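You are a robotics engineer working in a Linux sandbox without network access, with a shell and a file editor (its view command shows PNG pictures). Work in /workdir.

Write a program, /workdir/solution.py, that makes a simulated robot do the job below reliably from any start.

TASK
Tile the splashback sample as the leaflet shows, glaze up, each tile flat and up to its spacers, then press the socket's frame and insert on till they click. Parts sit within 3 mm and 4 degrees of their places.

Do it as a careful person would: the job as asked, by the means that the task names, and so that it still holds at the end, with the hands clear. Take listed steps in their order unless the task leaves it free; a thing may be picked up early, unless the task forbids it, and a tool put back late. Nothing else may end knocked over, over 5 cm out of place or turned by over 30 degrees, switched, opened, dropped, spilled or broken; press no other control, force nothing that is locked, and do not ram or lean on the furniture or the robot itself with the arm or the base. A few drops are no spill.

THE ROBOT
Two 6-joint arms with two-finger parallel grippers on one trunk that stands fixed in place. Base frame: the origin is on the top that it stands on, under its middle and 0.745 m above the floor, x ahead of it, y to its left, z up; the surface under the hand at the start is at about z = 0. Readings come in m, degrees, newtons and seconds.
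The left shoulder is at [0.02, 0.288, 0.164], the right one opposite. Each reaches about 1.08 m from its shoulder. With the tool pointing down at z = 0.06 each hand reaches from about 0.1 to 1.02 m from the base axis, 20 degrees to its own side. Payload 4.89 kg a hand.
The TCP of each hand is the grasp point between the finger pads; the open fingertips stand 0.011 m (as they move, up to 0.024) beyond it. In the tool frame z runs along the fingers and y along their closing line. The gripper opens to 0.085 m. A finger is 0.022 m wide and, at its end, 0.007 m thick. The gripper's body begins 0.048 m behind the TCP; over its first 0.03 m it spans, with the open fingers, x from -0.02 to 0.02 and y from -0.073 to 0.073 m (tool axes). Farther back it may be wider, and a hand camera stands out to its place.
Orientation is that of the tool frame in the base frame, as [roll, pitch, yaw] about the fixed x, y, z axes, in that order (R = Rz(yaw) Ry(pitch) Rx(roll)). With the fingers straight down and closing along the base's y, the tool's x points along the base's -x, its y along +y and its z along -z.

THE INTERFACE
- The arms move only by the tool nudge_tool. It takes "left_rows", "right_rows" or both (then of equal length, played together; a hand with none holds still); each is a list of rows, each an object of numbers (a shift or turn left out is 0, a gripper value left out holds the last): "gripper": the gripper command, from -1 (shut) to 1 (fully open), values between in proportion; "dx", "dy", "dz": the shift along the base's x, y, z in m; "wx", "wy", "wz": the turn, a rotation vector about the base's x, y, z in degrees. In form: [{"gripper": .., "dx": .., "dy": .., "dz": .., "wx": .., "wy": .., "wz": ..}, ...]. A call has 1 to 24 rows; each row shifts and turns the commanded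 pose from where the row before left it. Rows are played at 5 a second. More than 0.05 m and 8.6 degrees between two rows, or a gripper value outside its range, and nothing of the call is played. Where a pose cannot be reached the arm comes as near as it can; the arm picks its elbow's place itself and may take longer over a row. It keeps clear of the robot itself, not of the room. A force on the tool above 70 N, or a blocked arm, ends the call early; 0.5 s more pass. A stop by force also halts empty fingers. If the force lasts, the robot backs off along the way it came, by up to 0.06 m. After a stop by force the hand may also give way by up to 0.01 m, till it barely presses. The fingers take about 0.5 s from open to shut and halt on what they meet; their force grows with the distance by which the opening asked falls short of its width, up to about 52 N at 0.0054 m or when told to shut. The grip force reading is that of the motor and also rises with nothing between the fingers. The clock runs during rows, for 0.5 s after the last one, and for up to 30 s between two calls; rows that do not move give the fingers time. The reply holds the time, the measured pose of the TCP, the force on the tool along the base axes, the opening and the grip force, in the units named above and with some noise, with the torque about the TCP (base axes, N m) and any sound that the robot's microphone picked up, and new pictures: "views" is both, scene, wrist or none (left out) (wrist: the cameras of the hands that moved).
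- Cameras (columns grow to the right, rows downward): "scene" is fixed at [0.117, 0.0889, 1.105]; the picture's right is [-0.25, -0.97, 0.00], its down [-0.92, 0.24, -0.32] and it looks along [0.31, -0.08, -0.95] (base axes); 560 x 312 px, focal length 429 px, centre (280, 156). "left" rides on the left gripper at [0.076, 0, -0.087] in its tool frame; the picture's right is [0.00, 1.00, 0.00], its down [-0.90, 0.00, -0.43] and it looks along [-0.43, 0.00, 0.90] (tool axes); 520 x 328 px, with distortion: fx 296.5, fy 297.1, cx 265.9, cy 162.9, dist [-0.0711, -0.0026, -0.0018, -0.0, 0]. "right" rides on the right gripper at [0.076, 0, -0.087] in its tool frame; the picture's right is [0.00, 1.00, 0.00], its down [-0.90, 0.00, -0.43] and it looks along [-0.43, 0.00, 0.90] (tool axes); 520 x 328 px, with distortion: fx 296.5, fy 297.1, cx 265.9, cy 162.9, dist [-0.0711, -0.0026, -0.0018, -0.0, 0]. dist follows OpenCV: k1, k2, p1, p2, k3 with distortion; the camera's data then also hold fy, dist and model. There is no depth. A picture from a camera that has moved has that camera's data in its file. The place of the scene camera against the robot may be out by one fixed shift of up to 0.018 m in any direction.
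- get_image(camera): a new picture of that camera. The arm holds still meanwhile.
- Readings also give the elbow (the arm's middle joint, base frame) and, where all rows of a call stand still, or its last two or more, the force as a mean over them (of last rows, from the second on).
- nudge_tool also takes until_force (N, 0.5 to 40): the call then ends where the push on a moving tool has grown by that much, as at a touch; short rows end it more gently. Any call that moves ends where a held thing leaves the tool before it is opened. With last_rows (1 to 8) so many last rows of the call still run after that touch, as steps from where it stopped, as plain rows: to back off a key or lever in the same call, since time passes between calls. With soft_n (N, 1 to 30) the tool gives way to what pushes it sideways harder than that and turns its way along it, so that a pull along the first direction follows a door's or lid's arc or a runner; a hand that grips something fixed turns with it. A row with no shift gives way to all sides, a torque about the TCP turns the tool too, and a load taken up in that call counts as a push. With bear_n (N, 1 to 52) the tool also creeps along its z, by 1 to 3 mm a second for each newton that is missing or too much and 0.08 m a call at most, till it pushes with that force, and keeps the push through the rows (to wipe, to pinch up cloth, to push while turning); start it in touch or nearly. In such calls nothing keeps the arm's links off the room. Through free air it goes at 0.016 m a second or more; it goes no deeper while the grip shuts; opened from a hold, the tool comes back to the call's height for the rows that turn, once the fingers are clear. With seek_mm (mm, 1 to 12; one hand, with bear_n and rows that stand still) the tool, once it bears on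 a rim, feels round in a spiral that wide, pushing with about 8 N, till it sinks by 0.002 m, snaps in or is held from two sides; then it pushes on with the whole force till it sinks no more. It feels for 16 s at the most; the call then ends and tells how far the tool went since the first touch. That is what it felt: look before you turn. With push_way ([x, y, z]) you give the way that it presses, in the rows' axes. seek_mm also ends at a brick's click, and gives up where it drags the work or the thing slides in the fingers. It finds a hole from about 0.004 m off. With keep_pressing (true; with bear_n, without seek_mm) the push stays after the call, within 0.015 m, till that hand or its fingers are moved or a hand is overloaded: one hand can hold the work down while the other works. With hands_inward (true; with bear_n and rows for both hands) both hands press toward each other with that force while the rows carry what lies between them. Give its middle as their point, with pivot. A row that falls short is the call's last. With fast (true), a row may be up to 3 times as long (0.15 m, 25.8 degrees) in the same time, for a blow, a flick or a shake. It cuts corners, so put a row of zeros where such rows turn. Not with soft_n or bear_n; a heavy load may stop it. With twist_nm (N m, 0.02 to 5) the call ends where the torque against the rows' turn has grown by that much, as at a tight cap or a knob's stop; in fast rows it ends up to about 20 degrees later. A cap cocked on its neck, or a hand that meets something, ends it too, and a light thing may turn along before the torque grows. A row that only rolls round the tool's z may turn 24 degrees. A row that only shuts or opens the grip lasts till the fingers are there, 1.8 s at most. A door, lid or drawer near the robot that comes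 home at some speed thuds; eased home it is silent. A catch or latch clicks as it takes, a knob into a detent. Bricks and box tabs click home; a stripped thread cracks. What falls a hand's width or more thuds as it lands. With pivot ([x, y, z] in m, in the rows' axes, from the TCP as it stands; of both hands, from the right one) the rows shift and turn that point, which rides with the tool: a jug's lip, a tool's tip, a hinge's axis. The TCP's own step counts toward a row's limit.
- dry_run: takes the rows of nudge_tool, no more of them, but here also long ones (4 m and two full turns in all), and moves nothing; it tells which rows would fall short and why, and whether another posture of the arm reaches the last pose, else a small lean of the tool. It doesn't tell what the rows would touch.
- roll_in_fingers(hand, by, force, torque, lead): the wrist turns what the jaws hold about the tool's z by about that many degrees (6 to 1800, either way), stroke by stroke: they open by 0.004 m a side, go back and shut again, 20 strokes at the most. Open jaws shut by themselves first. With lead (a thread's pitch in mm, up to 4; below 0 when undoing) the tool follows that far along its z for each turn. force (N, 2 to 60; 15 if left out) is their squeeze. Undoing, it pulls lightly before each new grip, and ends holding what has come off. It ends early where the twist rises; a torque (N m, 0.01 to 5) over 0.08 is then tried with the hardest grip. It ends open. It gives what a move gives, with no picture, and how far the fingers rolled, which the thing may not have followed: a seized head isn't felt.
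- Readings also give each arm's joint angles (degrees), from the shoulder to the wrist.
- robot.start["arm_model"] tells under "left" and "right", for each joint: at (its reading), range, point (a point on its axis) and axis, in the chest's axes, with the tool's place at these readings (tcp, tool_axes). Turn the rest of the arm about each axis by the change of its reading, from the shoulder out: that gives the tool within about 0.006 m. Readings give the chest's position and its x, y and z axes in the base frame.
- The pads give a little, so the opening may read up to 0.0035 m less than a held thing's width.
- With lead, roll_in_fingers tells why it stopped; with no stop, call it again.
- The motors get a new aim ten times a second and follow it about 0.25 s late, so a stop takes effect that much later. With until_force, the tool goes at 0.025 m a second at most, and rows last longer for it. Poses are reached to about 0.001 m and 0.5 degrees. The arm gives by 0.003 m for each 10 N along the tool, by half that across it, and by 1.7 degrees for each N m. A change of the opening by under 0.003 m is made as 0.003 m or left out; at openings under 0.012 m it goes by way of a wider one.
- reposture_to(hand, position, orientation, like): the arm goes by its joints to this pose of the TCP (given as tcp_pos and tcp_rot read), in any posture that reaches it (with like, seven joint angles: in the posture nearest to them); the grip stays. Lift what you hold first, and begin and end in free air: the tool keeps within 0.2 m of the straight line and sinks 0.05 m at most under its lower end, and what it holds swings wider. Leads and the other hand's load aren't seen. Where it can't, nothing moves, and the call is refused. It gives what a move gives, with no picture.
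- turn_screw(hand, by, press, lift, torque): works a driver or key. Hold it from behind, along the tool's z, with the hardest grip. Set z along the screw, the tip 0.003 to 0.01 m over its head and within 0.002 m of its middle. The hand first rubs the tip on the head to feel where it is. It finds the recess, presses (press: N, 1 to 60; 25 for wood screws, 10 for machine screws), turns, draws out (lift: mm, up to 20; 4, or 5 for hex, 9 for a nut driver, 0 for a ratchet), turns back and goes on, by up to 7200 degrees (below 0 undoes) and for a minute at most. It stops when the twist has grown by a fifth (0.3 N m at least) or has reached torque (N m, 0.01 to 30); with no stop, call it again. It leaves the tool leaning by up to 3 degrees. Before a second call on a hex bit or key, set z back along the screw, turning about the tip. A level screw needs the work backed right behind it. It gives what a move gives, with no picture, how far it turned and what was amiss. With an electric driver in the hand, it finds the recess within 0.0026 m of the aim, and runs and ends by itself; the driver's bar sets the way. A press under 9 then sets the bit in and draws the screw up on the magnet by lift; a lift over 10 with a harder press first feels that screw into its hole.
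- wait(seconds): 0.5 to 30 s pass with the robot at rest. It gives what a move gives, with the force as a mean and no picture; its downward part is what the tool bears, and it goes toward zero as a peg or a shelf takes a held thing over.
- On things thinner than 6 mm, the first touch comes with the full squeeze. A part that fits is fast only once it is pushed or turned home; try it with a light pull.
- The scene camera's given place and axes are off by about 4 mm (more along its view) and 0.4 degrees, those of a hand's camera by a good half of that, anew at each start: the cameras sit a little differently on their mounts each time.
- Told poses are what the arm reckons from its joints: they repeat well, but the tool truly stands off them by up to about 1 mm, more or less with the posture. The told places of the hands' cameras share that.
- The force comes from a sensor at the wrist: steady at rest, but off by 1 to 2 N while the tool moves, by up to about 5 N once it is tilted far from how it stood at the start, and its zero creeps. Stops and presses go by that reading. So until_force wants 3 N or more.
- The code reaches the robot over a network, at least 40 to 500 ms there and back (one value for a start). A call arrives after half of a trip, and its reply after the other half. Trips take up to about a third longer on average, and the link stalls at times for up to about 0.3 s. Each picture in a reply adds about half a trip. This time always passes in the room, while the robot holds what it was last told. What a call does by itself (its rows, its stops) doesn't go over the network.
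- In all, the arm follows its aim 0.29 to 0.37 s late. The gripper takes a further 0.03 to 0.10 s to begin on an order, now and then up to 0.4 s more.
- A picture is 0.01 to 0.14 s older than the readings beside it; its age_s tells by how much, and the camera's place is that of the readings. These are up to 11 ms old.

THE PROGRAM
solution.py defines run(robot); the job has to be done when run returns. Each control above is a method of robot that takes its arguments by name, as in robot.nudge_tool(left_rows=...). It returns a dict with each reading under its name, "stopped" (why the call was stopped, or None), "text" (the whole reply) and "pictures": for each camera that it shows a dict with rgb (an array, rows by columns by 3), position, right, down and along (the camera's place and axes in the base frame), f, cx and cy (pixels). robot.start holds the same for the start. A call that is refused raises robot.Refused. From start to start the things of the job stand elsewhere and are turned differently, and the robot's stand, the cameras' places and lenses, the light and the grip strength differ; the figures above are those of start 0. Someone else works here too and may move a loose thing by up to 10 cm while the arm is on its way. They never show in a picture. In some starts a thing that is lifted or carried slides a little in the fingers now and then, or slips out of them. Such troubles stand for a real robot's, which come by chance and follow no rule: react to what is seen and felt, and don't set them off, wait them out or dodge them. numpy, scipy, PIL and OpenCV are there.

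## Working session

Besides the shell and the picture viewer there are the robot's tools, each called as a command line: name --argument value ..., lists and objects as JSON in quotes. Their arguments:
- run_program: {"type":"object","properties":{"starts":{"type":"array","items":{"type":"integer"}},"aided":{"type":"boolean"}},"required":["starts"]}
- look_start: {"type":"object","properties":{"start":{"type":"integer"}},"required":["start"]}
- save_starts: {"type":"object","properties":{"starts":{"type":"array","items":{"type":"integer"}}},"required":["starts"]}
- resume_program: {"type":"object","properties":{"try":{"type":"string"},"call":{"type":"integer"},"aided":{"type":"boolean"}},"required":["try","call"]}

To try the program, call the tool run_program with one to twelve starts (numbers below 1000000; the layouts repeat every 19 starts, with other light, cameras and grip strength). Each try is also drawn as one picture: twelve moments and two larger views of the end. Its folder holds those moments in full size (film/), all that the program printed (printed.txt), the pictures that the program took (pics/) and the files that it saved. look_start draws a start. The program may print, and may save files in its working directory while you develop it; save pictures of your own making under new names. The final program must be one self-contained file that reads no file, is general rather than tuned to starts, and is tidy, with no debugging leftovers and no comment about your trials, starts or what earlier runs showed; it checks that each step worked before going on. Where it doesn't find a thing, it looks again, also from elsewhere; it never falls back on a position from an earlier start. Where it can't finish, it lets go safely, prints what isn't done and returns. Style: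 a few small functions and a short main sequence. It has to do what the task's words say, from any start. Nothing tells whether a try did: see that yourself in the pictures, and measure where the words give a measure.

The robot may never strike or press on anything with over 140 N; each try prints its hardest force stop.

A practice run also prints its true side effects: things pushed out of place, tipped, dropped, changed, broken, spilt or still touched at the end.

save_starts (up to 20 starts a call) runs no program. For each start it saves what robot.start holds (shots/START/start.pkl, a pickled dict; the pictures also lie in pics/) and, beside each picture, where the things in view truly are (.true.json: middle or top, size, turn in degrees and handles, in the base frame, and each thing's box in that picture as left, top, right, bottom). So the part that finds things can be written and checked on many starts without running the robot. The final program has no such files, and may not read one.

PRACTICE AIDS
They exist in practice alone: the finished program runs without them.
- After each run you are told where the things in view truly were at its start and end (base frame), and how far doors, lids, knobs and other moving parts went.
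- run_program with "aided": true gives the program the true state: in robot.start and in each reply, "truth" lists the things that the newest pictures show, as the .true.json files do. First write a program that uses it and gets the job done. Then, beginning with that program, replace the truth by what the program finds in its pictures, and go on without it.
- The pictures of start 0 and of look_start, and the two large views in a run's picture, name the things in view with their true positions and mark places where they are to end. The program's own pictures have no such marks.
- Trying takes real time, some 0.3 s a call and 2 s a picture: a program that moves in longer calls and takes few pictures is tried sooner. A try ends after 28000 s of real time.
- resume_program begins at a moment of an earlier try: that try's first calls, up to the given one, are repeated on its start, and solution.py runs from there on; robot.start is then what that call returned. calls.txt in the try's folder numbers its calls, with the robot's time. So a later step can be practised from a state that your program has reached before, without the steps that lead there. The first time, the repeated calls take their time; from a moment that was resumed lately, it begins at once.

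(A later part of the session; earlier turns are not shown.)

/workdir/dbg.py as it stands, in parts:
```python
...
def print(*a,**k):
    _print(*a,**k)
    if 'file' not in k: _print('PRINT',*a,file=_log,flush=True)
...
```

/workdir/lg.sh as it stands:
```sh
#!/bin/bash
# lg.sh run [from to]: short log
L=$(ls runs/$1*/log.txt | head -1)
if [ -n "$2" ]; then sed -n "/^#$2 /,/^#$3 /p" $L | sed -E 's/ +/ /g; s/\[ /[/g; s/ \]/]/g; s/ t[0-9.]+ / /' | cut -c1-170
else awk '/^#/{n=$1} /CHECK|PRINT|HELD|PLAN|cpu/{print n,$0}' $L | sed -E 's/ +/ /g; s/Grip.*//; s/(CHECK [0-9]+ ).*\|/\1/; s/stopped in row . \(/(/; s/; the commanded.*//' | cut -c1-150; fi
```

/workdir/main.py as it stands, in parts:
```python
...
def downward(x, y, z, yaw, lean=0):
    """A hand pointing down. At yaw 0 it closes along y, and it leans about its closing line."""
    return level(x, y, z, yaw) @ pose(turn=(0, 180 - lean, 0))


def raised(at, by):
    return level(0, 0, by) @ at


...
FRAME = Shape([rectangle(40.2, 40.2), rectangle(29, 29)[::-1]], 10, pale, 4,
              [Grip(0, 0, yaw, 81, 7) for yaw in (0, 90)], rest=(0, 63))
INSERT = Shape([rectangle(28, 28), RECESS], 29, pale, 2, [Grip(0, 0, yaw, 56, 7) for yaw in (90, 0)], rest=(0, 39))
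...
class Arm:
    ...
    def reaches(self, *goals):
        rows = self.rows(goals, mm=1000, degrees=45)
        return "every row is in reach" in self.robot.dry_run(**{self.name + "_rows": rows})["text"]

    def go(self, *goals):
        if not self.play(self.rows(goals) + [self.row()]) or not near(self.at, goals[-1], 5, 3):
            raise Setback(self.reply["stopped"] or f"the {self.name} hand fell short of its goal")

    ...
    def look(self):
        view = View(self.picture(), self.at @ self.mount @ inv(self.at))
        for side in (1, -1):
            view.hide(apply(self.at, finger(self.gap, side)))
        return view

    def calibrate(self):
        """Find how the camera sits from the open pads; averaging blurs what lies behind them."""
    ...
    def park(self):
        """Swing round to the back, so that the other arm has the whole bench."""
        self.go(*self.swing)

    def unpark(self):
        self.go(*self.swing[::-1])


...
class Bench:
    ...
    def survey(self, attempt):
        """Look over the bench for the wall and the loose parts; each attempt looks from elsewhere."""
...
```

```bash
cd /workdir && ./lg.sh 014_start3; ./lg.sh 014_start1; cat t3.py t5.py t8.py
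```

```text
#39 CHECK 0 0: unseen
#40 PLAN left ('left corner cut tile', 0, 0) 0.4 59
#55 HELD LEFT_CUT -0.1 77.5 35.9 / -0.2 0.2 0.1 slid -0.1 0.5 0.2 / -0.0 0.0 0.2
#60 HELD LEFT_CUT 0.2 76.1 9.2 / 0.1 0.0 0.0 slid 0.2 -0.3 0.5 / -0.0 0.0 -0.0
#74 CHECK 0 0: -0.0 -0.1 0.1 / 0.0 0.0 0.0
#83 CHECK 1  1: unseen
#84 PLAN right ('right corner cut tile', 0, 0) 0.4 59
#101 HELD RIGHT_CUT -0.5 -77.3 35.4 / -0.2 -0.2 0.2 slid -0.2 -0.4 0.1 / 0.0 0.0 -0.0
#107 HELD RIGHT_CUT 0.1 -76.9 8.9 / -0.1 0.2 -0.3 slid 0.3 -0.1 0.0 / 0.0 0.0 0.0
#121 CHECK 1  1: 0.3 -0.5 -0.0 / 0.0 0.0 -0.2
#122 PLAN right ('notched tile', 0, 0) 0.5 33
#138 PRINT notched tile: (right hand): the held thing left the tool
#145 CHECK 2  2: unseen
#162 PLAN right ('notched tile', 0, 0) 0.5 33
#177 HELD NOTCHED -65.3 -0.2 31.6 / -0.1 0.0 0.4 slid 0.5 -0.3 -0.6 / 0.0 0.0 0.1
#178 PRINT notched tile: (right hand): the held thing left the tool
#185 CHECK 2  2: -12.2 -0.2 -0.4 / -0.2 -0.3 0.1
#199 CHECK 2  2: 0.3 0.3 -0.3 / -0.4 -0.1 0.6
#208 CHECK 3  3: unseen
#209 PLAN left ('whole tile', 0, 0) 0.4 59
#221 PRINT whole tile: stopped in row 10 (left hand): the held thing left the tool
#228 CHECK 3  3: 9.7 17.3 -0.3 / -0.1 0.5 -0.5
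#240 CHECK 3  3: 0.1 1.2 -0.2 / -0.1 0.3 -0.4
#241 PLAN left ('back left half tile', 0, 0) 0.4 59
#254 HELD HALF 65.5 114.5 35.3 / -0.2 0.2 0.0 slid -0.2 0.8 0.7 / -0.0 0.0 -0.2
#259 HELD HALF 66.4 114.0 9.1 / -0.0 0.0 0.1 slid 0.3 -0.3 -0.3 / -0.0 0.0 0.1
#277 CHECK 4  4: -0.2 0.2 -0.4 / -0.0 0.2 0.2
#286 CHECK 5  5: unseen
#287 PLAN right ('front left half tile', 0, 0) 0.4 59
#300 HELD HALF -65.8 114.5 35.3 / -0.0 -0.3 0.0 slid -0.3 -0.1 0.7 / -0.0 0.0 -0.0
#305 HELD HALF -65.7 115.1 8.2 / 0.3 -0.4 0.0 slid 0.2 -0.0 0.0 / -0.0 -0.0 0.0
#322 CHECK 5  5: 0.7 1.1 -0.2 / -0.1 -0.1 -0.2
#323 PLAN right ('back right half tile', 0, 0) 0.4 59
#326 PLAN right ('back right half tile', 0, 0) 0.5 59
#342 HELD HALF 66.3 -115.1 34.3 / 0.1 -0.1 -0.1 slid 0.1 -0.4 -0.2 / 0.0 0.0 0.0
#347 HELD HALF 65.9 -114.2 8.1 / 0.1 -0.2 -0.1 slid -0.3 0.1 -0.5 / -0.0 0.0 -0.0
#365 CHECK 6  6: -0.3 -1.6 -0.4 / 0.0 0.2 0.0
#374 CHECK 7  7: unseen
#375 PLAN left ('front right half tile', 0, 0) 0.4 59
#378 PLAN left ('front right half tile', 0, 0) 0.4 59
#393 HELD HALF -66.2 -113.5 34.2 / 0.0 0.1 0.5 slid -0.1 0.4 -0.6 / 0.0 0.0 0.2
#397 HELD HALF -65.9 -115.4 9.0 / -0.2 -0.2 -0.1 slid 0.0 -0.4 -0.2 / 0.0 0.0 -0.0
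#411 CHECK 7  7: 0.6 -1.6 -0.3 / 0.4 -0.0 -0.3
#412 PLAN left ('socket frame', 0, 0) 0.9 85.3
#425 HELD FRAME -24.2 0.2 46.9 / 0.2 -0.2 -89.8 slid 0.4 -0.0 0.5 / 0.0 -0.0 0.1
#429 HELD FRAME -24.3 -0.1 19.4 / -0.1 0.2 -90.3 slid 0.2 0.2 -0.2 / 0.0 -0.0 -0.0
#445 CHECK 8  8: 0.0 0.0 0.0 / 0.1 0.0 -0.4
#454 CHECK 9  9: unseen
#455 PLAN right ('socket insert', 0, 0) 0.2 65
#458 PLAN right ('socket insert', 0, 0) 0.3 65
#461 PLAN right ('socket insert', 0, 0) 0.2 65
#464 PLAN right ('socket insert', 0, 0) 0.3 65
#466 PRINT socket insert: it is no longer where it was seen
#473 CHECK 9  9: unseen
#490 PLAN right ('socket insert', 0, 0) 0.2 65
#493 PLAN right ('socket insert', 0, 0) 0.3 65
#496 PLAN right ('socket insert', 0, 0) 0.2 65
#499 PLAN right ('socket insert', 0, 0) 0.3 65
#501 PRINT socket insert: it is no longer where it was seen
#508 CHECK 9  9: unseen
#525 PLAN right ('socket insert', 0, 0) 0.2 65
#540 HELD INSERT -24.2 0.0 57.2 / -0.3 0.3 -180.0 slid -0.1 0.4 -0.3 / -0.0 0.0 -0.0
#546 HELD INSERT -24.1 -0.0 26.0 / 0.2 -0.2 179.9 slid -0.0 0.3 0.3 / -0.0 -0.0 -0.1
#563 CHECK 9  9: 0.2 0.3 -0.4 / -0.3 -0.0 0.2
#563 PRINT The sample is tiled and the socket is on.
#563 cpu 75.918702886
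#39 CHECK 0 0: unseen
#40 PLAN left ('left corner cut tile', 0, 0) 0.4 59
#57 HELD LEFT_CUT 0.1 76.1 35.3 / 0.1 -0.1 0.0 slid 0.1 -0.5 0.2 / -0.0 0.0 0.1
#61 HELD LEFT_CUT 0.6 76.1 8.8 / 0.1 0.0 0.0 slid 0.2 -0.2 0.2 / -0.0 0.0 -0.0
#75 CHECK 0 0: -0.3 0.1 -0.1 / -0.0 0.1 -0.1
#84 CHECK 1  1: unseen
#85 PLAN right ('right corner cut tile', 0, 0) 0.4 59
#98 HELD RIGHT_CUT 0.6 -76.8 34.4 / -0.1 0.0 -0.1 slid 0.1 0.0 -0.3 / 0.0 0.0 -0.0
#102 HELD RIGHT_CUT 0.0 -76.3 9.1 / -0.1 0.0 -0.2 slid -0.1 0.1 1.0 / 0.0 0.0 -0.0
#117 CHECK 1  1: 0.5 0.5 -0.3 / -0.1 0.1 0.0
#118 PLAN right ('notched tile', 0, 0) 0.4 33
#131 HELD NOTCHED -65.8 0.4 31.1 / 0.0 0.1 -0.1 slid 0.2 0.3 0.1 / 0.0 0.0 -0.1
#134 HELD NOTCHED -66.2 0.1 8.8 / 0.1 0.0 -0.1 slid -0.2 -0.2 0.2 / 0.0 -0.0 -0.0
#148 CHECK 2  2: 0.5 -0.7 -0.4 / -0.4 -0.2 -0.1
#157 CHECK 3  3: unseen
#158 PLAN left ('whole tile', 0, 0) 0.4 59
#161 PLAN left ('whole tile', 0, 0) 0.4 59
#174 HELD WHOLE 65.5 -0.1 34.4 / -0.4 -0.2 -0.2 slid 0.2 -0.1 -0.7 / 0.0 -0.0 -0.1
#178 HELD WHOLE 66.5 -0.6 7.9 / -0.1 0.1 -0.2 slid 0.1 -0.6 0.3 / 0.0 0.0 0.1
#192 CHECK 3  3: 0.2 -0.6 -0.4 / 0.1 0.5 -0.3
#193 PLAN left ('back left half tile', 0, 0) 0.4 59
#208 HELD HALF 65.8 113.3 35.9 / 0.0 0.1 -0.0 slid 0.0 -0.4 1.1 / 0.0 0.0 -0.1
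#212 HELD HALF 67.2 114.9 8.4 / 0.0 0.1 0.1 slid -0.1 -0.1 -0.1 / 0.0 0.0 0.1
#227 CHECK 4  4: -0.4 0.6 -0.2 / -0.0 0.1 -0.1
#236 CHECK 5  5: unseen
#237 PLAN right ('front left half tile', 0, 0) 0.4 59
#240 PLAN right ('front left half tile', 0, 0) 0.4 59
#256 HELD HALF -65.0 115.3 35.5 / 0.0 0.3 0.4 slid -0.1 0.2 -0.6 / 0.0 0.0 0.3
#261 HELD HALF -65.5 115.2 9.4 / -0.1 -0.1 -0.2 slid 0.1 0.0 0.3 / 0.0 0.0 -0.1
#279 CHECK 5  5: unseen
#304 CHECK 5  5: 0.3 -0.6 -0.4 / -0.0 -0.1 0.2
#313 CHECK 5  5: -0.1 -0.1 0.1 / 0.2 -0.1 0.1
#313 PRINT front left half tile: no hand can get at it
#320 CHECK 5  5: 0.0 0.2 -0.0 / 0.1 -0.1 0.1
#321 PLAN right ('back right half tile', 0, 0) 0.5 59
#324 PLAN right ('back right half tile', 0, 0) 0.4 59
#339 HELD HALF 66.1 -114.7 35.6 / 0.2 0.1 0.0 slid -0.0 -0.6 0.2 / 0.0 0.0 0.1
#343 HELD HALF 66.7 -114.5 8.8 / 0.2 0.1 0.0 slid 0.1 0.4 0.1 / 0.0 0.0 -0.0
#357 CHECK 6  6: -0.6 -0.1 -0.3 / 0.0 0.2 0.1
#366 CHECK 7  7: unseen
#375 CHECK 7  7: unseen
#375 PRINT front right half tile: no hand can get at it
#382 CHECK 7  7: unseen
#402 PLAN right ('front right half tile', 1, 0) 4.0 59
#405 PLAN right ('front right half tile', 0, 0) 0.4 59
#418 HELD HALF -65.6 -114.4 35.8 / 0.1 -0.1 0.1 slid 0.1 0.4 1.0 / 0.0 0.0 -0.0
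#422 HELD HALF -65.9 -114.3 7.8 / 0.0 0.0 0.2 slid -0.2 0.4 -0.6 / 0.0 -0.0 0.1
#440 CHECK 7  7: 0.9 0.2 -0.3 / 0.0 -0.1 0.1
#441 PLAN right ('socket frame', 0, -18) 12.0 85.3
#444 PLAN right ('socket frame', 0, 0) 1.0 85.3
#458 HELD FRAME -24.0 0.6 46.9 / 0.2 0.0 -89.9 slid 0.0 -0.6 0.1 / -0.0 -0.0 -0.1
#463 HELD FRAME -24.6 -0.1 20.8 / -0.3 0.2 -90.2 slid 0.2 0.4 -0.0 / -0.0 -0.0 -0.0
#480 CHECK 8  8: 0.0 -0.9 0.4 / 0.4 0.1 -0.1
#480 PRINT socket insert: it is not to be seen
#487 CHECK 9  9: unseen
#503 PRINT socket insert: it is not to be seen
#510 CHECK 9  9: unseen
#526 PRINT socket insert: it is not to be seen
#533 CHECK 9  9: unseen
#549 PRINT socket insert: it is not to be seen
#556 CHECK 9  9: unseen
#572 PRINT socket insert: it is not to be seen
#579 CHECK 9  9: unseen
#595 PRINT socket insert: it is not to be seen
#602 CHECK 9  9: unseen
#618 PRINT socket insert: it is not to be seen
#625 CHECK 9  9: unseen
#641 PRINT socket insert: it is not to be seen
#648 CHECK 9  9: unseen
#648 PRINT Stopped: gave up on the socket insert
#650 PRINT Not done: socket insert
#650 cpu 102.186587173
import main as M, vis1, t2, glob, time, numpy as np
from main import *
np.set_printoptions(precision=1,suppress=True,linewidth=170)
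NM={'sample wall block':WALL,'left corner cut tile':LEFT_CUT,'right corner cut tile':RIGHT_CUT,'notched tile':NOTCHED,'whole tile':WHOLE,'half tile':HALF,'socket frame':FRAME,'socket insert':INSERT}
for d in sorted(glob.glob('runs/007*')):
    fix={h:t2.calib([f'{d}/{n}.pkl' for n in (f'wall{h}',f'ov{h}',f'ov{h}M')])[0] for h in 'LR'}
    res={}; t0=time.time()
    for n in 'ovL ovLM ovR ovRM'.split():
        pic,tool,r=vis1.load(f'{d}/{n}.pkl'); v=View(pic,tool@fix[n[2]]@inv(tool))
        for s in (1,-1): v.hide(apply(tool,finger(OPEN,s)))
        for name,P in NM.items():
            for f in detect(v,P,56 if P is WALL else 22,0.6 if P is WALL else 0.8):
                c=apply(f.at,(0,0,-P.height/2 if P is not WALL else -16.5))
                i,t=min([(i,t) for i,t in enumerate(r['all']) if t['name']==name] or [(-1,dict(centre=[0,0,0],yaw=0))],key=lambda it:norm(np.array(it[1]['centre'])*1000-c))
                e=norm(np.array(t['centre'])*1000-c); ey=(turn_of(f.at)[2]-t['yaw']-90+180/P.symmetry)%(360/P.symmetry)-180/P.symmetry
                if e>10 or abs(ey)>5: print('  BAD',n,name,c,round(e),round(ey),round(f.support,2))
                else: res.setdefault(i,[]).append(f'{e:.0f}/{f.support:.2f}')
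    print(d,round(time.time()-t0),[(t['name'][:8],' '.join(res.get(i,['MISS']))) for i,t in enumerate(r['all']) if t['name'] in NM])
from vv import *
def res(v,P,at,reach=6):
    px,nn,off=find_edges(v,P,at,reach); sc=((v.project(apply(at,P.points-P.inward))-px)*nn).sum(1)
    return np.array([np.nanmedian((off/sc)[P.side==k]) for k in np.unique(P.side)])
if __name__=='__main__':
  import warnings; warnings.simplefilter('ignore')
  for fn in sorted(glob.glob('runs/009*/v*.pkl')):
    v=load(fn)
    if v.d['at'][2,3]>120: continue
    for name,P in NM.items():
        if P is WALL: continue
        for T in truths(v,name):
            if len(v.read(v.slope,apply(T,P.points)))<0.9*len(P.points): continue
            at=fit(v,P,T,(3,3,3,.05,.05,2),(8,6,4,3)); print(v.fn[-4:],name[:8],f(inv(T)@at),res(v,P,at),round(support(v,P,at),2),stands_out(v,P,at))
from vv import *
import re
D=[]
for run in sys.argv[1].split(','):
 for fn in glob.glob(f'runs/{run}*/log.txt'):
  txt=open(fn).read()
  for m in re.finditer(r'#(\d+) get_image look<see_held.*\n(?:   TRUE.*\n)*   see see_held\S* (\w+) \S+ at (.*)',txt):
    v=load(fn[:-7]+f'v{int(m[1]):04d}.pkl'); P=getattr(M,m[2]); name=[k for k in NM if NM[k] is P][0]
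    T,t=min(zip(truths(v,name),[t for t in v.d['truth'] if t['name']==name]),key=lambda t:distance(t[0],v.d['at']))
    if v.d['gap']>P.grips[0].width-4: D.append((v,P,T,t['tilt'],m[2]))
def test(verbose=False):
  E={}
  for v,P,T,tilt,nm in D:
    at=max((fit(v,P,T@pose((0,d,-.5)),(0.5,3,1.5,2,0.2,0.5),(8,5,3,2,2)) for d in (0,2,-2,4,-4)),key=lambda at:support(v,P,at))
    e=np.r_[(inv(T)@at)[:3,3],abs(turn_of(inv(T)@at)[0])-tilt,10*support(v,P,at)]; E.setdefault(nm,[]).append(e)
    if verbose: print(v.fn,nm,tilt,e)
  np.set_printoptions(precision=2)
  print((M.GW,M.PW,M.OF,M.TH),*[k[0]+str(np.sqrt((np.array(e)**2).mean(0))[1:]) for k,e in E.items()])
if len(sys.argv)>2: test(True)
else:
  for M.GW,M.PW,M.OF,M.TH in ((0,.5,1e5,4),(0,.5,30,4),(0,1,30,4),(.7,.5,30,3),(.7,1,30,3),(.85,1,30,2),(.7,1,1e5,3),(1,1,1e5,2)): test()
```

View /workdir/start0/pics/000_scene.png

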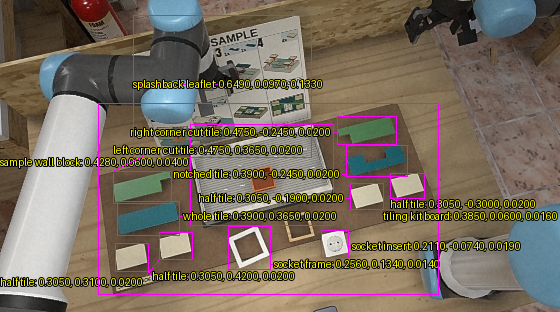

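```bash
cd /workdir && ./lg.sh 014_start3 425 447; ./lg.sh 014_start3 540 563; ./lg.sh 014_start1 458 480
```

```text
#425 get_image look<see_held
 TRUE socket frame (0.382, 0.024, 0.098) 91.0 0
 see see_held FRAME 0.94 at 381.6 24.6 102.6 / -0.1 -0.6 -89.3
 HELD FRAME -24.2 0.2 46.9 / 0.2 -0.2 -89.8 slid 0.4 -0.0 0.5 / 0.0 -0.0 0.1
#426 go<settle<lay l2 [381. 24.6 110.5] [-179.8 -0.1 90.2] F [0.9 -0.5 0.3] g 80.7 46.0 
#427 feel<lay l24 {'until_force': 4} [381.2 25. 81.5] [-179.8 -0.2 90.3] F [0. 2.2 0.4] g 80.7 46.1 
#428 feel<lay l6 {'until_force': 4} [381.3 25.1 80.2] [-179.8 -0.1 90.2] F [-0.1 0. 1.4] g 80.7 46.1 STOP row 4 (left hand): touch the 
#429 get_image look<see_held
 TRUE socket frame (0.382, 0.024, 0.071) 90.0 0
 see see_held FRAME 0.98 at 381.4 24.3 75.0 / -0.4 -0.1 -89.7
 HELD FRAME -24.3 -0.1 19.4 / -0.1 0.2 -90.3 slid 0.2 0.2 -0.2 / 0.0 -0.0 -0.0
#430 jaws<lay l2 [381.4 25.1 80.1] [-179.8 -0.1 90.2] F [0.1 -0.2 0.8] g 85.1 0.2 
#431 lay l2 [381.2 24.6 99.9] [-179.8 -0.1 90.2] F [0.6 -0.2 0.9] g 85.1 0.1 
#432 jaws<rest_on<press_home l2 [381.2 24.6 99.9] [-179.8 -0.1 90.2] F [0.5 -0.5 0.8] g 63.1 0.0 
#433 go<rest_on<press_home l2 [381.2 24.5 108.3] [-179.8 -0.1 90.2] F [1. 0. 0.4] g 63.1 0.0 
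#434 go<settle<rest_on<press_home l2 [382. 24.4 108.3] [179.7 0. 90.2] F [0.1 -0.2 0.8] g 63.1 0.0 
#435 settle<rest_on<press_home l2 [381. 24.7 108.2] [179.7 0. 90.2] F [0.6 0.2 0.1] g 63.1 0.0 
#436 feel<rest_on<press_home l15 {'until_force': 4} [381.2 24.7 93.9] [179.8 0. 90.2] F [0.2 0.1 1.] g 63.1 0.8 STOP row 12 (left hand): touch the 
#437 press_home l8 {'bear_n': 15} [382.1 24.3 94.1] [179.8 0.1 90.2] F [0. 1.2 13.6] g 61.2 4.1 
#438 press_home l8 {'bear_n': 30} [382.5 24.6 92.6] [179.9 0. 90.2] F [-1.4 7. 28.7] g 62.0 8.9 {'heard': 'snap'}
#439 press_home l8 {'bear_n': 50} [382.6 24.4 90.5] [-180. 0.1 90.2] F [-6.1 11.4 50.7] g 67.5 23.1 
#440 press_home l2 [381.4 24.2 100.3] [-180. 0.1 90.2] F [0.4 -0.5 0.6] g 62.5 0.1 STOP row 2 (left hand): the held thing left the tool; the commanded pose is now the mea
#441 go<inspect l6 [390.2 74.7 261.] [179.9 -10.1 90.5] F [0.5 0. 1.2] g 62.5 0.0 
#442 jaws<inspect l2 [390.2 74.7 261.] [179.9 -10.1 90.5] F [0.8 -0.1 1.1] g 85.1 0.0 
#443 get_image look<inspect
 TRUE sample wall block (0.406, 0.024, 0.04) -90.0 0
 TRUE whole tile (0.459, 0.026, 0.06) -90.0 0
 TRUE notched tile (0.353, 0.023, 0.06) -89.0 0
 TRUE half tile (0.355, -0.091, 0.06) -90.0 0
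 TRUE socket frame (0.382, 0.024, 0.069) 90.0 0
 see track_wall WALL 0.73 at 405.7 24.7 55.3 / 0.0 0.0 0.5
 see find_near<inspect FRAME 1.00 at 381.2 24.5 73.3 / 0.1 0.0 0.1
 see find_near<inspect HALF 0.99 at 354.5 -91.6 63.1 / 0.4 -0.1 0.4
 see find_near<inspect HALF 1.00 at 459.4 -91.7 63.1 / 0.3 0.2 0.7
 see find_near<inspect HALF 1.00 at 352.3 139.6 62.7 / -0.0 -0.2 0.6
 see find_near<inspect HALF 1.00 at 457.4 140.2 62.9 / -0.1 0.2 0.7
 see find_near<inspect WHOLE 1.00 at 458.8 27.9 63.4 / -0.8 0.4 0.0
 see find_near<inspect NOTCHED 1.00 at 352.9 22.3 63.6 / -0.8 -0.0 1.1
 see find_near<inspect RIGHT_CUT 0.94 at 406.9 -55.9 63.1 / 0.1 0.0 0.3
 see find_near<inspect LEFT_CUT 1.00 at 405.1 101.4 63.1 / -0.1 0.0 0.6
#444 go<inspect l5 [390.8 -5.4 130.2] [-180. -0.1 90.6] F [0.5 0. 0.5] g 85.1 0.0 
#445 get_image look<inspect
 see track_wall WALL 0.84 at 405.8 24.8 55.8 / -0.0 0.0 0.5
 CHECK 8 0: 0.1 0.2 -0.2 / -0.1 0.0 0.0 | 1: 0.4 -4.0 -0.2 / 0.1 0.0 -0.2 | 2: 0.2 -1.8 0.4 / -0.8 -0.0 0.6 | 3: 0.1 2.7 0.1 / -0.7 0.4 -0.5 | 4: -0.2 0.3 -0.3 / -0.0 0.2
#446 go<park<swap_arms<plan_grasp l24 [287.3 756.9 330.2] [-179.8 0.1 -145.6] F [0.9 -0.2 1.] g 85.1 0.1 
#447 go<park<swap_arms<plan_grasp l17 [-270.8 681.7 330.] [-179.5 0.2 -59.9] F [0.9 0.6 0.8] g 85.1 0.0 
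#540 get_image look<see_held
 TRUE socket insert (0.382, 0.024, 0.099) -89.0 0
 see see_held INSERT 0.99 at 381.9 24.6 112.8 / -0.3 0.8 -179.6
 HELD INSERT -24.2 0.0 57.2 / -0.3 0.3 -180.0 slid -0.1 0.4 -0.3 / -0.0 0.0 -0.0
#541 go<settle<lay r2 [381.7 24.5 129.3] [-179.7 0. -89.5] F [-0.6 0.3 -0.7] g 56.1 50.7 
#542 settle<lay r2 [381.6 24.5 129.2] [-179.7 0. -89.5] F [-0.7 0.3 -0.5] g 56.1 50.8 
#543 settle<lay r2 [381.7 24.5 129.] [179.8 0.1 -89.5] F [0. -0.1 -0.6] g 56.1 50.6 
#544 feel<lay r24 {'until_force': 4} [382. 24.8 100.7] [179.8 0.1 -89.5] F [0.1 -0.3 -0.4] g 56.1 51.1 
#545 feel<lay r12 {'until_force': 4} [381.9 25. 94.6] [179.9 0.1 -89.5] F [-0.3 -0.3 1.] g 56.1 50.8 STOP row 8 (right hand): touch the 
#546 get_image look<see_held
 TRUE socket insert (0.382, 0.024, 0.067) -90.0 0
 see see_held INSERT 0.91 at 382.0 24.4 81.9 / -0.2 0.2 -179.7
 HELD INSERT -24.1 -0.0 26.0 / 0.2 -0.2 179.9 slid -0.0 0.3 0.3 / -0.0 -0.0 -0.1
#547 jaws<lay r2 [381.9 25. 94.6] [179.9 0.1 -89.5] F [-0.3 -0.2 0.4] g 60.1 0.0 
#548 lay r2 [381.9 24.8 114.5] [179.9 0.1 -89.5] F [-0.2 0.1 -0.1] g 60.1 0.1 
#549 jaws<rest_on<press_home r2 [381.9 24.8 114.5] [179.9 0.1 -89.5] F [0. -0.1 -0.2] g 38.7 0.1 
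#550 go<rest_on<press_home r13 [381.6 24.8 119.1] [179.9 0.1 -179.5] F [-0.3 0.6 0.2] g 38.7 0.1 
#551 go<settle<rest_on<press_home r2 [382.6 24.6 120.] [179.7 -0.4 -180.] F [-0.6 -0.2 -0.3] g 38.7 0.1 
#552 settle<rest_on<press_home r2 [381.3 23.8 120.] [179.9 0.1 -179.4] F [0.4 -0.1 -0.3] g 38.7 0.1 
#553 settle<rest_on<press_home r2 [382.4 24.6 119.8] [179.9 0.1 -179.4] F [0.2 0.3 0.] g 38.7 0.0 
#554 feel<rest_on<press_home r15 {'until_force': 4} [382.5 24.6 101.2] [179.9 0.1 -179.4] F [-0.1 -0.3 1.1] g 38.7 0.1 STOP row 15 (right hand): touch th 
#555 press_home r8 {'bear_n': 15} [382.7 24.8 100.9] [179.8 0.2 -179.4] F [-2.2 -0.9 14.9] g 39.2 1.3 
#556 press_home r8 {'bear_n': 30} [382.2 25.1 99.8] [180. 0.2 -179.4] F [-4.6 -1.8 29.9] g 40.0 5.3 {'heard': 'snap'}
#557 press_home r8 {'bear_n': 50} [382.2 25.1 100.1] [-179.9 -0.1 -179.5] F [0.2 0.2 -0.4] g 38.7 0.0 STOP row 5 (right hand): the force on the tool passed its limit at 7
#558 press_home r2 [381.7 25. 131.] [180. 0.1 -179.5] F [0.1 -0.1 -0.1] g 38.7 0.0 
#559 go<inspect r13 [392.1 -25.4 260.3] [-179.8 -10.1 -89.5] F [0.2 1. -0.7] g 38.7 0.1 
#560 jaws<inspect r2 [392. -25.3 260.2] [-179.8 -10.1 -89.5] F [0.2 0.6 -0.6] g 85.1 0.0 
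#561 get_image look<inspect
 TRUE socket insert (0.382, 0.024, 0.063) -90.0 0
 see track_wall WALL 0.87 at 405.9 24.8 55.4 / -0.0 -0.0 0.5
 see find_near<inspect INSERT 1.00 at 381.6 24.9 76.0 / -0.3 -0.1 0.6
 see find_near<inspect FRAME 1.00 at 381.6 24.7 73.4 / -0.1 0.1 0.2
 see find_near<inspect HALF 1.00 at 354.6 -90.9 63.0 / 0.0 -0.2 0.6
 see find_near<inspect HALF 1.00 at 459.6 -91.0 63.1 / 0.0 0.2 0.4
 see find_near<inspect HALF 1.00 at 352.7 140.7 63.1 / -0.4 -0.1 0.6
 see find_near<inspect HALF 1.00 at 457.6 141.2 63.1 / -0.5 0.2 0.6
 see find_near<inspect WHOLE 1.00 at 459.1 27.4 63.5 / 0.8 0.5 0.3
 see find_near<inspect NOTCHED 0.93 at 353.1 24.3 63.3 / -0.2 0.0 0.7
 see find_near<inspect RIGHT_CUT 1.00 at 407.1 -52.3 63.2 / 0.1 0.0 0.2
 see find_near<inspect LEFT_CUT 0.99 at 405.4 105.6 63.3 / 0.2 -0.0 0.4
#562 go<inspect r5 [390.5 54.7 130.] [179.8 -0.1 -89.5] F [0.4 -0.8 0.2] g 85.1 0.1 
#563 get_image look<inspect
#458 get_image look<see_held
 TRUE socket frame (0.405, 0.061, 0.098) 0.0 0
 see see_held FRAME 0.83 at 405.1 60.3 103.1 / 0.2 0.1 -89.7
 HELD FRAME -24.0 0.6 46.9 / 0.2 0.0 -89.9 slid 0.0 -0.6 0.1 / -0.0 -0.0 -0.1
#459 go<settle<lay r2 [404.4 59.6 111.7] [179.8 -0.1 -90.] F [-1.1 -0.6 0.2] g 80.9 36.4 
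#460 settle<lay r2 [404.4 59.6 111.7] [179.8 -0.1 -90.] F [-1.1 -0.3 -0.1] g 80.9 36.3 
#461 settle<lay r2 [405.6 59.5 111.4] [179.8 -0.1 -90.] F [-1.1 -0.8 0.1] g 80.9 36.1 
#462 feel<lay r24 {'until_force': 4} [404.7 59.9 82.2] [179.7 -0.1 -89.9] F [-3.6 -0.1 0.1] g 80.9 36.6 STOP row 24 (right hand): touch th 
#463 get_image look<see_held
 TRUE socket frame (0.404, 0.06, 0.072) 0.0 1
 see see_held FRAME 0.90 at 404.4 59.6 77.1 / -0.1 0.4 -89.9
 HELD FRAME -24.6 -0.1 20.8 / -0.3 0.2 -90.2 slid 0.2 0.4 -0.0 / -0.0 -0.0 -0.0
#464 jaws<lay r2 [405.2 59. 82.] [179.7 -0.1 -89.9] F [-1.2 -0.6 0.3] g 85.3 0.0 
#465 lay r2 [405.4 59.3 102.2] [179.7 -0.1 -89.9] F [-1.4 -0.5 0.] g 85.3 0.0 
#466 jaws<rest_on<press_home r2 [405.6 59.4 102.2] [179.7 -0.1 -89.9] F [-1.9 -0.2 -0.1] g 63.2 0.1 
#467 go<rest_on<press_home r2 [404.2 59.3 110.2] [-179.9 0.2 -90.] F [-1. -0.3 -0.1] g 63.2 0.1 
#468 go<settle<rest_on<press_home r2 [404.7 59.8 110.1] [180. -0.4 -90.] F [-1.1 -0.6 -0.3] g 63.2 0.0 
#469 settle<rest_on<press_home r2 [404.8 59.8 110.2] [180. -0.4 -90.] F [-1. -0.8 -0.2] g 63.2 0.0 
#470 settle<rest_on<press_home r2 [404.8 59.7 110.2] [-179.9 0.3 -90.] F [-1.3 -0.3 0.2] g 63.2 0.1 
#471 feel<rest_on<press_home r15 {'until_force': 4} [404.5 59.9 94.5] [-179.9 0.3 -90.] F [-1.3 0.1 1.5] g 63.2 0.7 STOP row 13 (right hand): touch th 
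#472 press_home r8 {'bear_n': 15} [405.3 60.5 94.4] [-179.8 0.3 -89.9] F [-3.9 -2.5 16.2] g 62.3 6.8 
#473 press_home r8 {'bear_n': 30} [404.7 60.4 94.] [-179.8 0. -89.9] F [-1.3 -0.5 0.2] g 62.9 0.1 STOP row 6 (right hand): the held thing left the tool; the commanded pos
#474 press_home r8 {'bear_n': 50} [406.2 60.4 92.2] [179.7 0.2 -89.9] F [-6.8 -10.6 49.9] g 65.5 20.6 
#475 press_home r2 [406.2 60.6 93.7] [-179.8 0.1 -89.9] F [0.3 -0.5 1.7] g 61.5 0.1 STOP row 2 (right hand): the held thing left the tool; the commanded pose is now the m
#476 go<inspect r6 [414.2 9.3 261.1] [179.9 -10.1 -89.9] F [-0.7 -0.1 -0.1] g 61.5 0.1 
#477 jaws<inspect r2 [414.2 9.4 261.] [179.9 -10.1 -89.9] F [-0.8 0.1 -0.2] g 85.3 0.1 
#478 get_image look<inspect
 TRUE socket frame (0.404, 0.06, 0.069) 0.0 0
 TRUE socket insert (0.208, 0.113, 0.019) 176.0 13
 see track_wall WALL 0.75 at 429.0 61.1 56.8 / 0.0 -0.0 0.1
 see find_near<inspect FRAME 1.00 at 404.6 60.2 75.2 / 0.4 0.1 -0.1
 see find_near<inspect HALF 1.00 at 376.9 -53.6 64.6 / 0.1 0.0 0.1
 see find_near<inspect HALF 1.00 at 481.5 -53.7 64.6 / -0.0 0.2 0.1
 see find_near<inspect HALF 0.99 at 376.3 175.7 64.9 / 0.1 0.0 0.4
 see find_near<inspect HALF 0.99 at 481.5 176.9 64.9 / -0.1 -0.1 0.1
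 see find_near<inspect WHOLE 0.80 at 482.2 58.6 64.4 / 0.2 0.6 -0.3
 see find_near<inspect NOTCHED 0.93 at 376.8 60.4 64.6 / -0.2 -0.1 -0.1
 see find_near<inspect RIGHT_CUT 0.84 at 429.8 -19.1 64.7 / -0.0 0.0 0.0
 see find_near<inspect LEFT_CUT 0.95 at 428.7 141.5 64.8 / 0.0 -0.0 -0.1
#479 go<inspect r5 [414.9 90.9 131.8] [179.8 0.2 -89.9] F [-1.1 -0.5 0.2] g 85.3 0.1 
#480 get_image look<inspect
```

```bash
cd /workdir && ls runs/014_start1 | tr '\n' ' '; echo; ls runs/014_start3 | tr '\n' ' '; du -sh runs; nproc; free -g
```

```text
calls.txt film film.png log.txt pics printed.txt solution.py v0022.pkl v0025.pkl v0028.pkl v0031.pkl v0034.pkl v0037.pkl v0039.pkl v0042.pkl v0046.pkl v0057.pkl v0061.pkl v0073.pkl v0075.pkl v0082.pkl v0084.pkl v0087.pkl v0091.pkl v0098.pkl v0102.pkl v0115.pkl v0117.pkl v0120.pkl v0124.pkl v0131.pkl v0134.pkl v0146.pkl v0148.pkl v0155.pkl v0157.pkl v0160.pkl v0163.pkl v0167.pkl v0174.pkl v0178.pkl v0190.pkl v0192.pkl v0195.pkl v0199.pkl v0208.pkl v0212.pkl v0225.pkl v0227.pkl v0234.pkl v0236.pkl v0239.pkl v0242.pkl v0246.pkl v0256.pkl v0261.pkl v0277.pkl v0279.pkl v0283.pkl v0286.pkl v0289.pkl v0292.pkl v0295.pkl v0302.pkl v0304.pkl v0311.pkl v0313.pkl v0318.pkl v0320.pkl v0323.pkl v0326.pkl v0330.pkl v0339.pkl v0343.pkl v0355.pkl v0357.pkl v0364.pkl v0366.pkl v0373.pkl v0375.pkl v0380.pkl v0382.pkl v0386.pkl v0389.pkl v0392.pkl v0395.pkl v0398.pkl v0404.pkl v0407.pkl v0411.pkl v0418.pkl v0422.pkl v0438.pkl v0440.pkl v0443.pkl v0446.pkl v0450.pkl v0458.pkl v0463.pkl v0478.pkl v0480.pkl v0485.pkl v0487.pkl v0491.pkl v0494.pkl v0497.pkl v0500.pkl v0503.pkl v0508.pkl v0510.pkl v0514.pkl v0517.pkl v0520.pkl v0523.pkl v0526.pkl v0531.pkl v0533.pkl v0537.pkl v0540.pkl v0543.pkl v0546.pkl v0549.pkl v0554.pkl v0556.pkl v0560.pkl v0563.pkl v0566.pkl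 v0569.pkl v0572.pkl v0577.pkl v0579.pkl v0583.pkl v0586.pkl v0589.pkl v0592.pkl v0595.pkl v0600.pkl v0602.pkl v0606.pkl v0609.pkl v0612.pkl v0615.pkl v0618.pkl v0623.pkl v0625.pkl v0629.pkl v0632.pkl v0635.pkl v0638.pkl v0641.pkl v0646.pkl v0648.pkl 
calls.txt film film.png log.txt pics printed.txt solution.py v0022.pkl v0025.pkl v0028.pkl v0031.pkl v0034.pkl v0037.pkl v0039.pkl v0042.pkl v0046.pkl v0055.pkl v0060.pkl v0072.pkl v0074.pkl v0081.pkl v0083.pkl v0086.pkl v0090.pkl v0101.pkl v0107.pkl v0119.pkl v0121.pkl v0124.pkl v0128.pkl v0143.pkl v0145.pkl v0149.pkl v0152.pkl v0155.pkl v0158.pkl v0161.pkl v0164.pkl v0168.pkl v0177.pkl v0183.pkl v0185.pkl v0197.pkl v0199.pkl v0206.pkl v0208.pkl v0211.pkl v0215.pkl v0226.pkl v0228.pkl v0238.pkl v0240.pkl v0243.pkl v0247.pkl v0254.pkl v0259.pkl v0275.pkl v0277.pkl v0284.pkl v0286.pkl v0289.pkl v0293.pkl v0300.pkl v0305.pkl v0320.pkl v0322.pkl v0325.pkl v0328.pkl v0332.pkl v0342.pkl v0347.pkl v0363.pkl v0365.pkl v0372.pkl v0374.pkl v0377.pkl v0380.pkl v0384.pkl v0393.pkl v0397.pkl v0409.pkl v0411.pkl v0414.pkl v0418.pkl v0425.pkl v0429.pkl v0443.pkl v0445.pkl v0452.pkl v0454.pkl v0457.pkl v0460.pkl v0463.pkl v0466.pkl v0471.pkl v0473.pkl v0477.pkl v0480.pkl v0483.pkl v0486.pkl v0489.pkl v0492.pkl v0495.pkl v0498.pkl v0501.pkl v0506.pkl v0508.pkl v0512.pkl v0515.pkl v0518.pkl v0521.pkl v0524.pkl v0527.pkl v0531.pkl v0540.pkl v0546.pkl v0561.pkl v0563.pkl 432M	runs
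2
               total        used        free      shared  buff/cache   available
Mem:               3           0           3           0           0           3
Swap:              0           0           0
```

```bash
cd /workdir && grep -h heard runs/*/log.txt | sed -E 's/\[[^]]*\]//g' | cut -c1-260; python3 vv.py 3 1 014_start1:25,28,494,517,540,478
```

```text
#473 t900.0 press_home r8 {'bear_n': 30}   F  g 62.9 0.1 STOP row 6 (right hand): the held thing left the tool; the commanded pose is now the measured one {'heard': 'snap'}
#438 t710.3 press_home l8 {'bear_n': 30}   F  g 62.0 8.9  {'heard': 'snap'}
#556 t859.2 press_home r8 {'bear_n': 30}   F  g 40.0 5.3  {'heard': 'snap'}
```

View /workdir/v/a.png

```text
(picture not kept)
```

```bash
cd /workdir && cp main.py main_014.py && cat > col.py <<'EOF'


# ======== data collection
def _run(robot):
    bench = Bench(robot)
    bench.find_loose = lambda *a, **k: []
    known = {}
    old = Arm.look
    def lk(s):
        v = old(s)
        for t in _S['truth']:
            known[(t['name'], tuple(t['centre']))] = t
        return v
    Arm.look = lk
    bench.idle.calibrate(); bench.idle.park(); bench.arm.calibrate()
    for k in (0, 1):
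        bench.survey(k)
        arm = bench.arm
        halves = 0
        for t in list(known.values()):
            if t['name'] in ('socket frame', 'socket insert'):
                P = FRAME if 'frame' in t['name'] else INSERT
                c = np.array(t['centre']) * 1000
                yaw = (t['yaw'] + 70 * arm.side + 45) % 90 - 45 - 70 * arm.side
                for z in ((106 + P.height - 8, c[2] + P.height / 2 + 32) if k == 0 else (106 + P.height - 8,)):
                    spot = downward(c[0], c[1], z, yaw)
                    try:
                        if arm.reaches(spot):
                            arm.go(raised(spot, 140 - z)); arm.go(spot); arm.look(); arm.go(raised(spot, 140 - z))
                    except Setback as e: print(e)
        if k == 0:
            arm.park(); bench.arm, bench.idle = bench.idle, bench.arm; bench.arm.unpark()
EOF
cat main.py dbg.py col.py > solution.py
```

```text
(no output)
```

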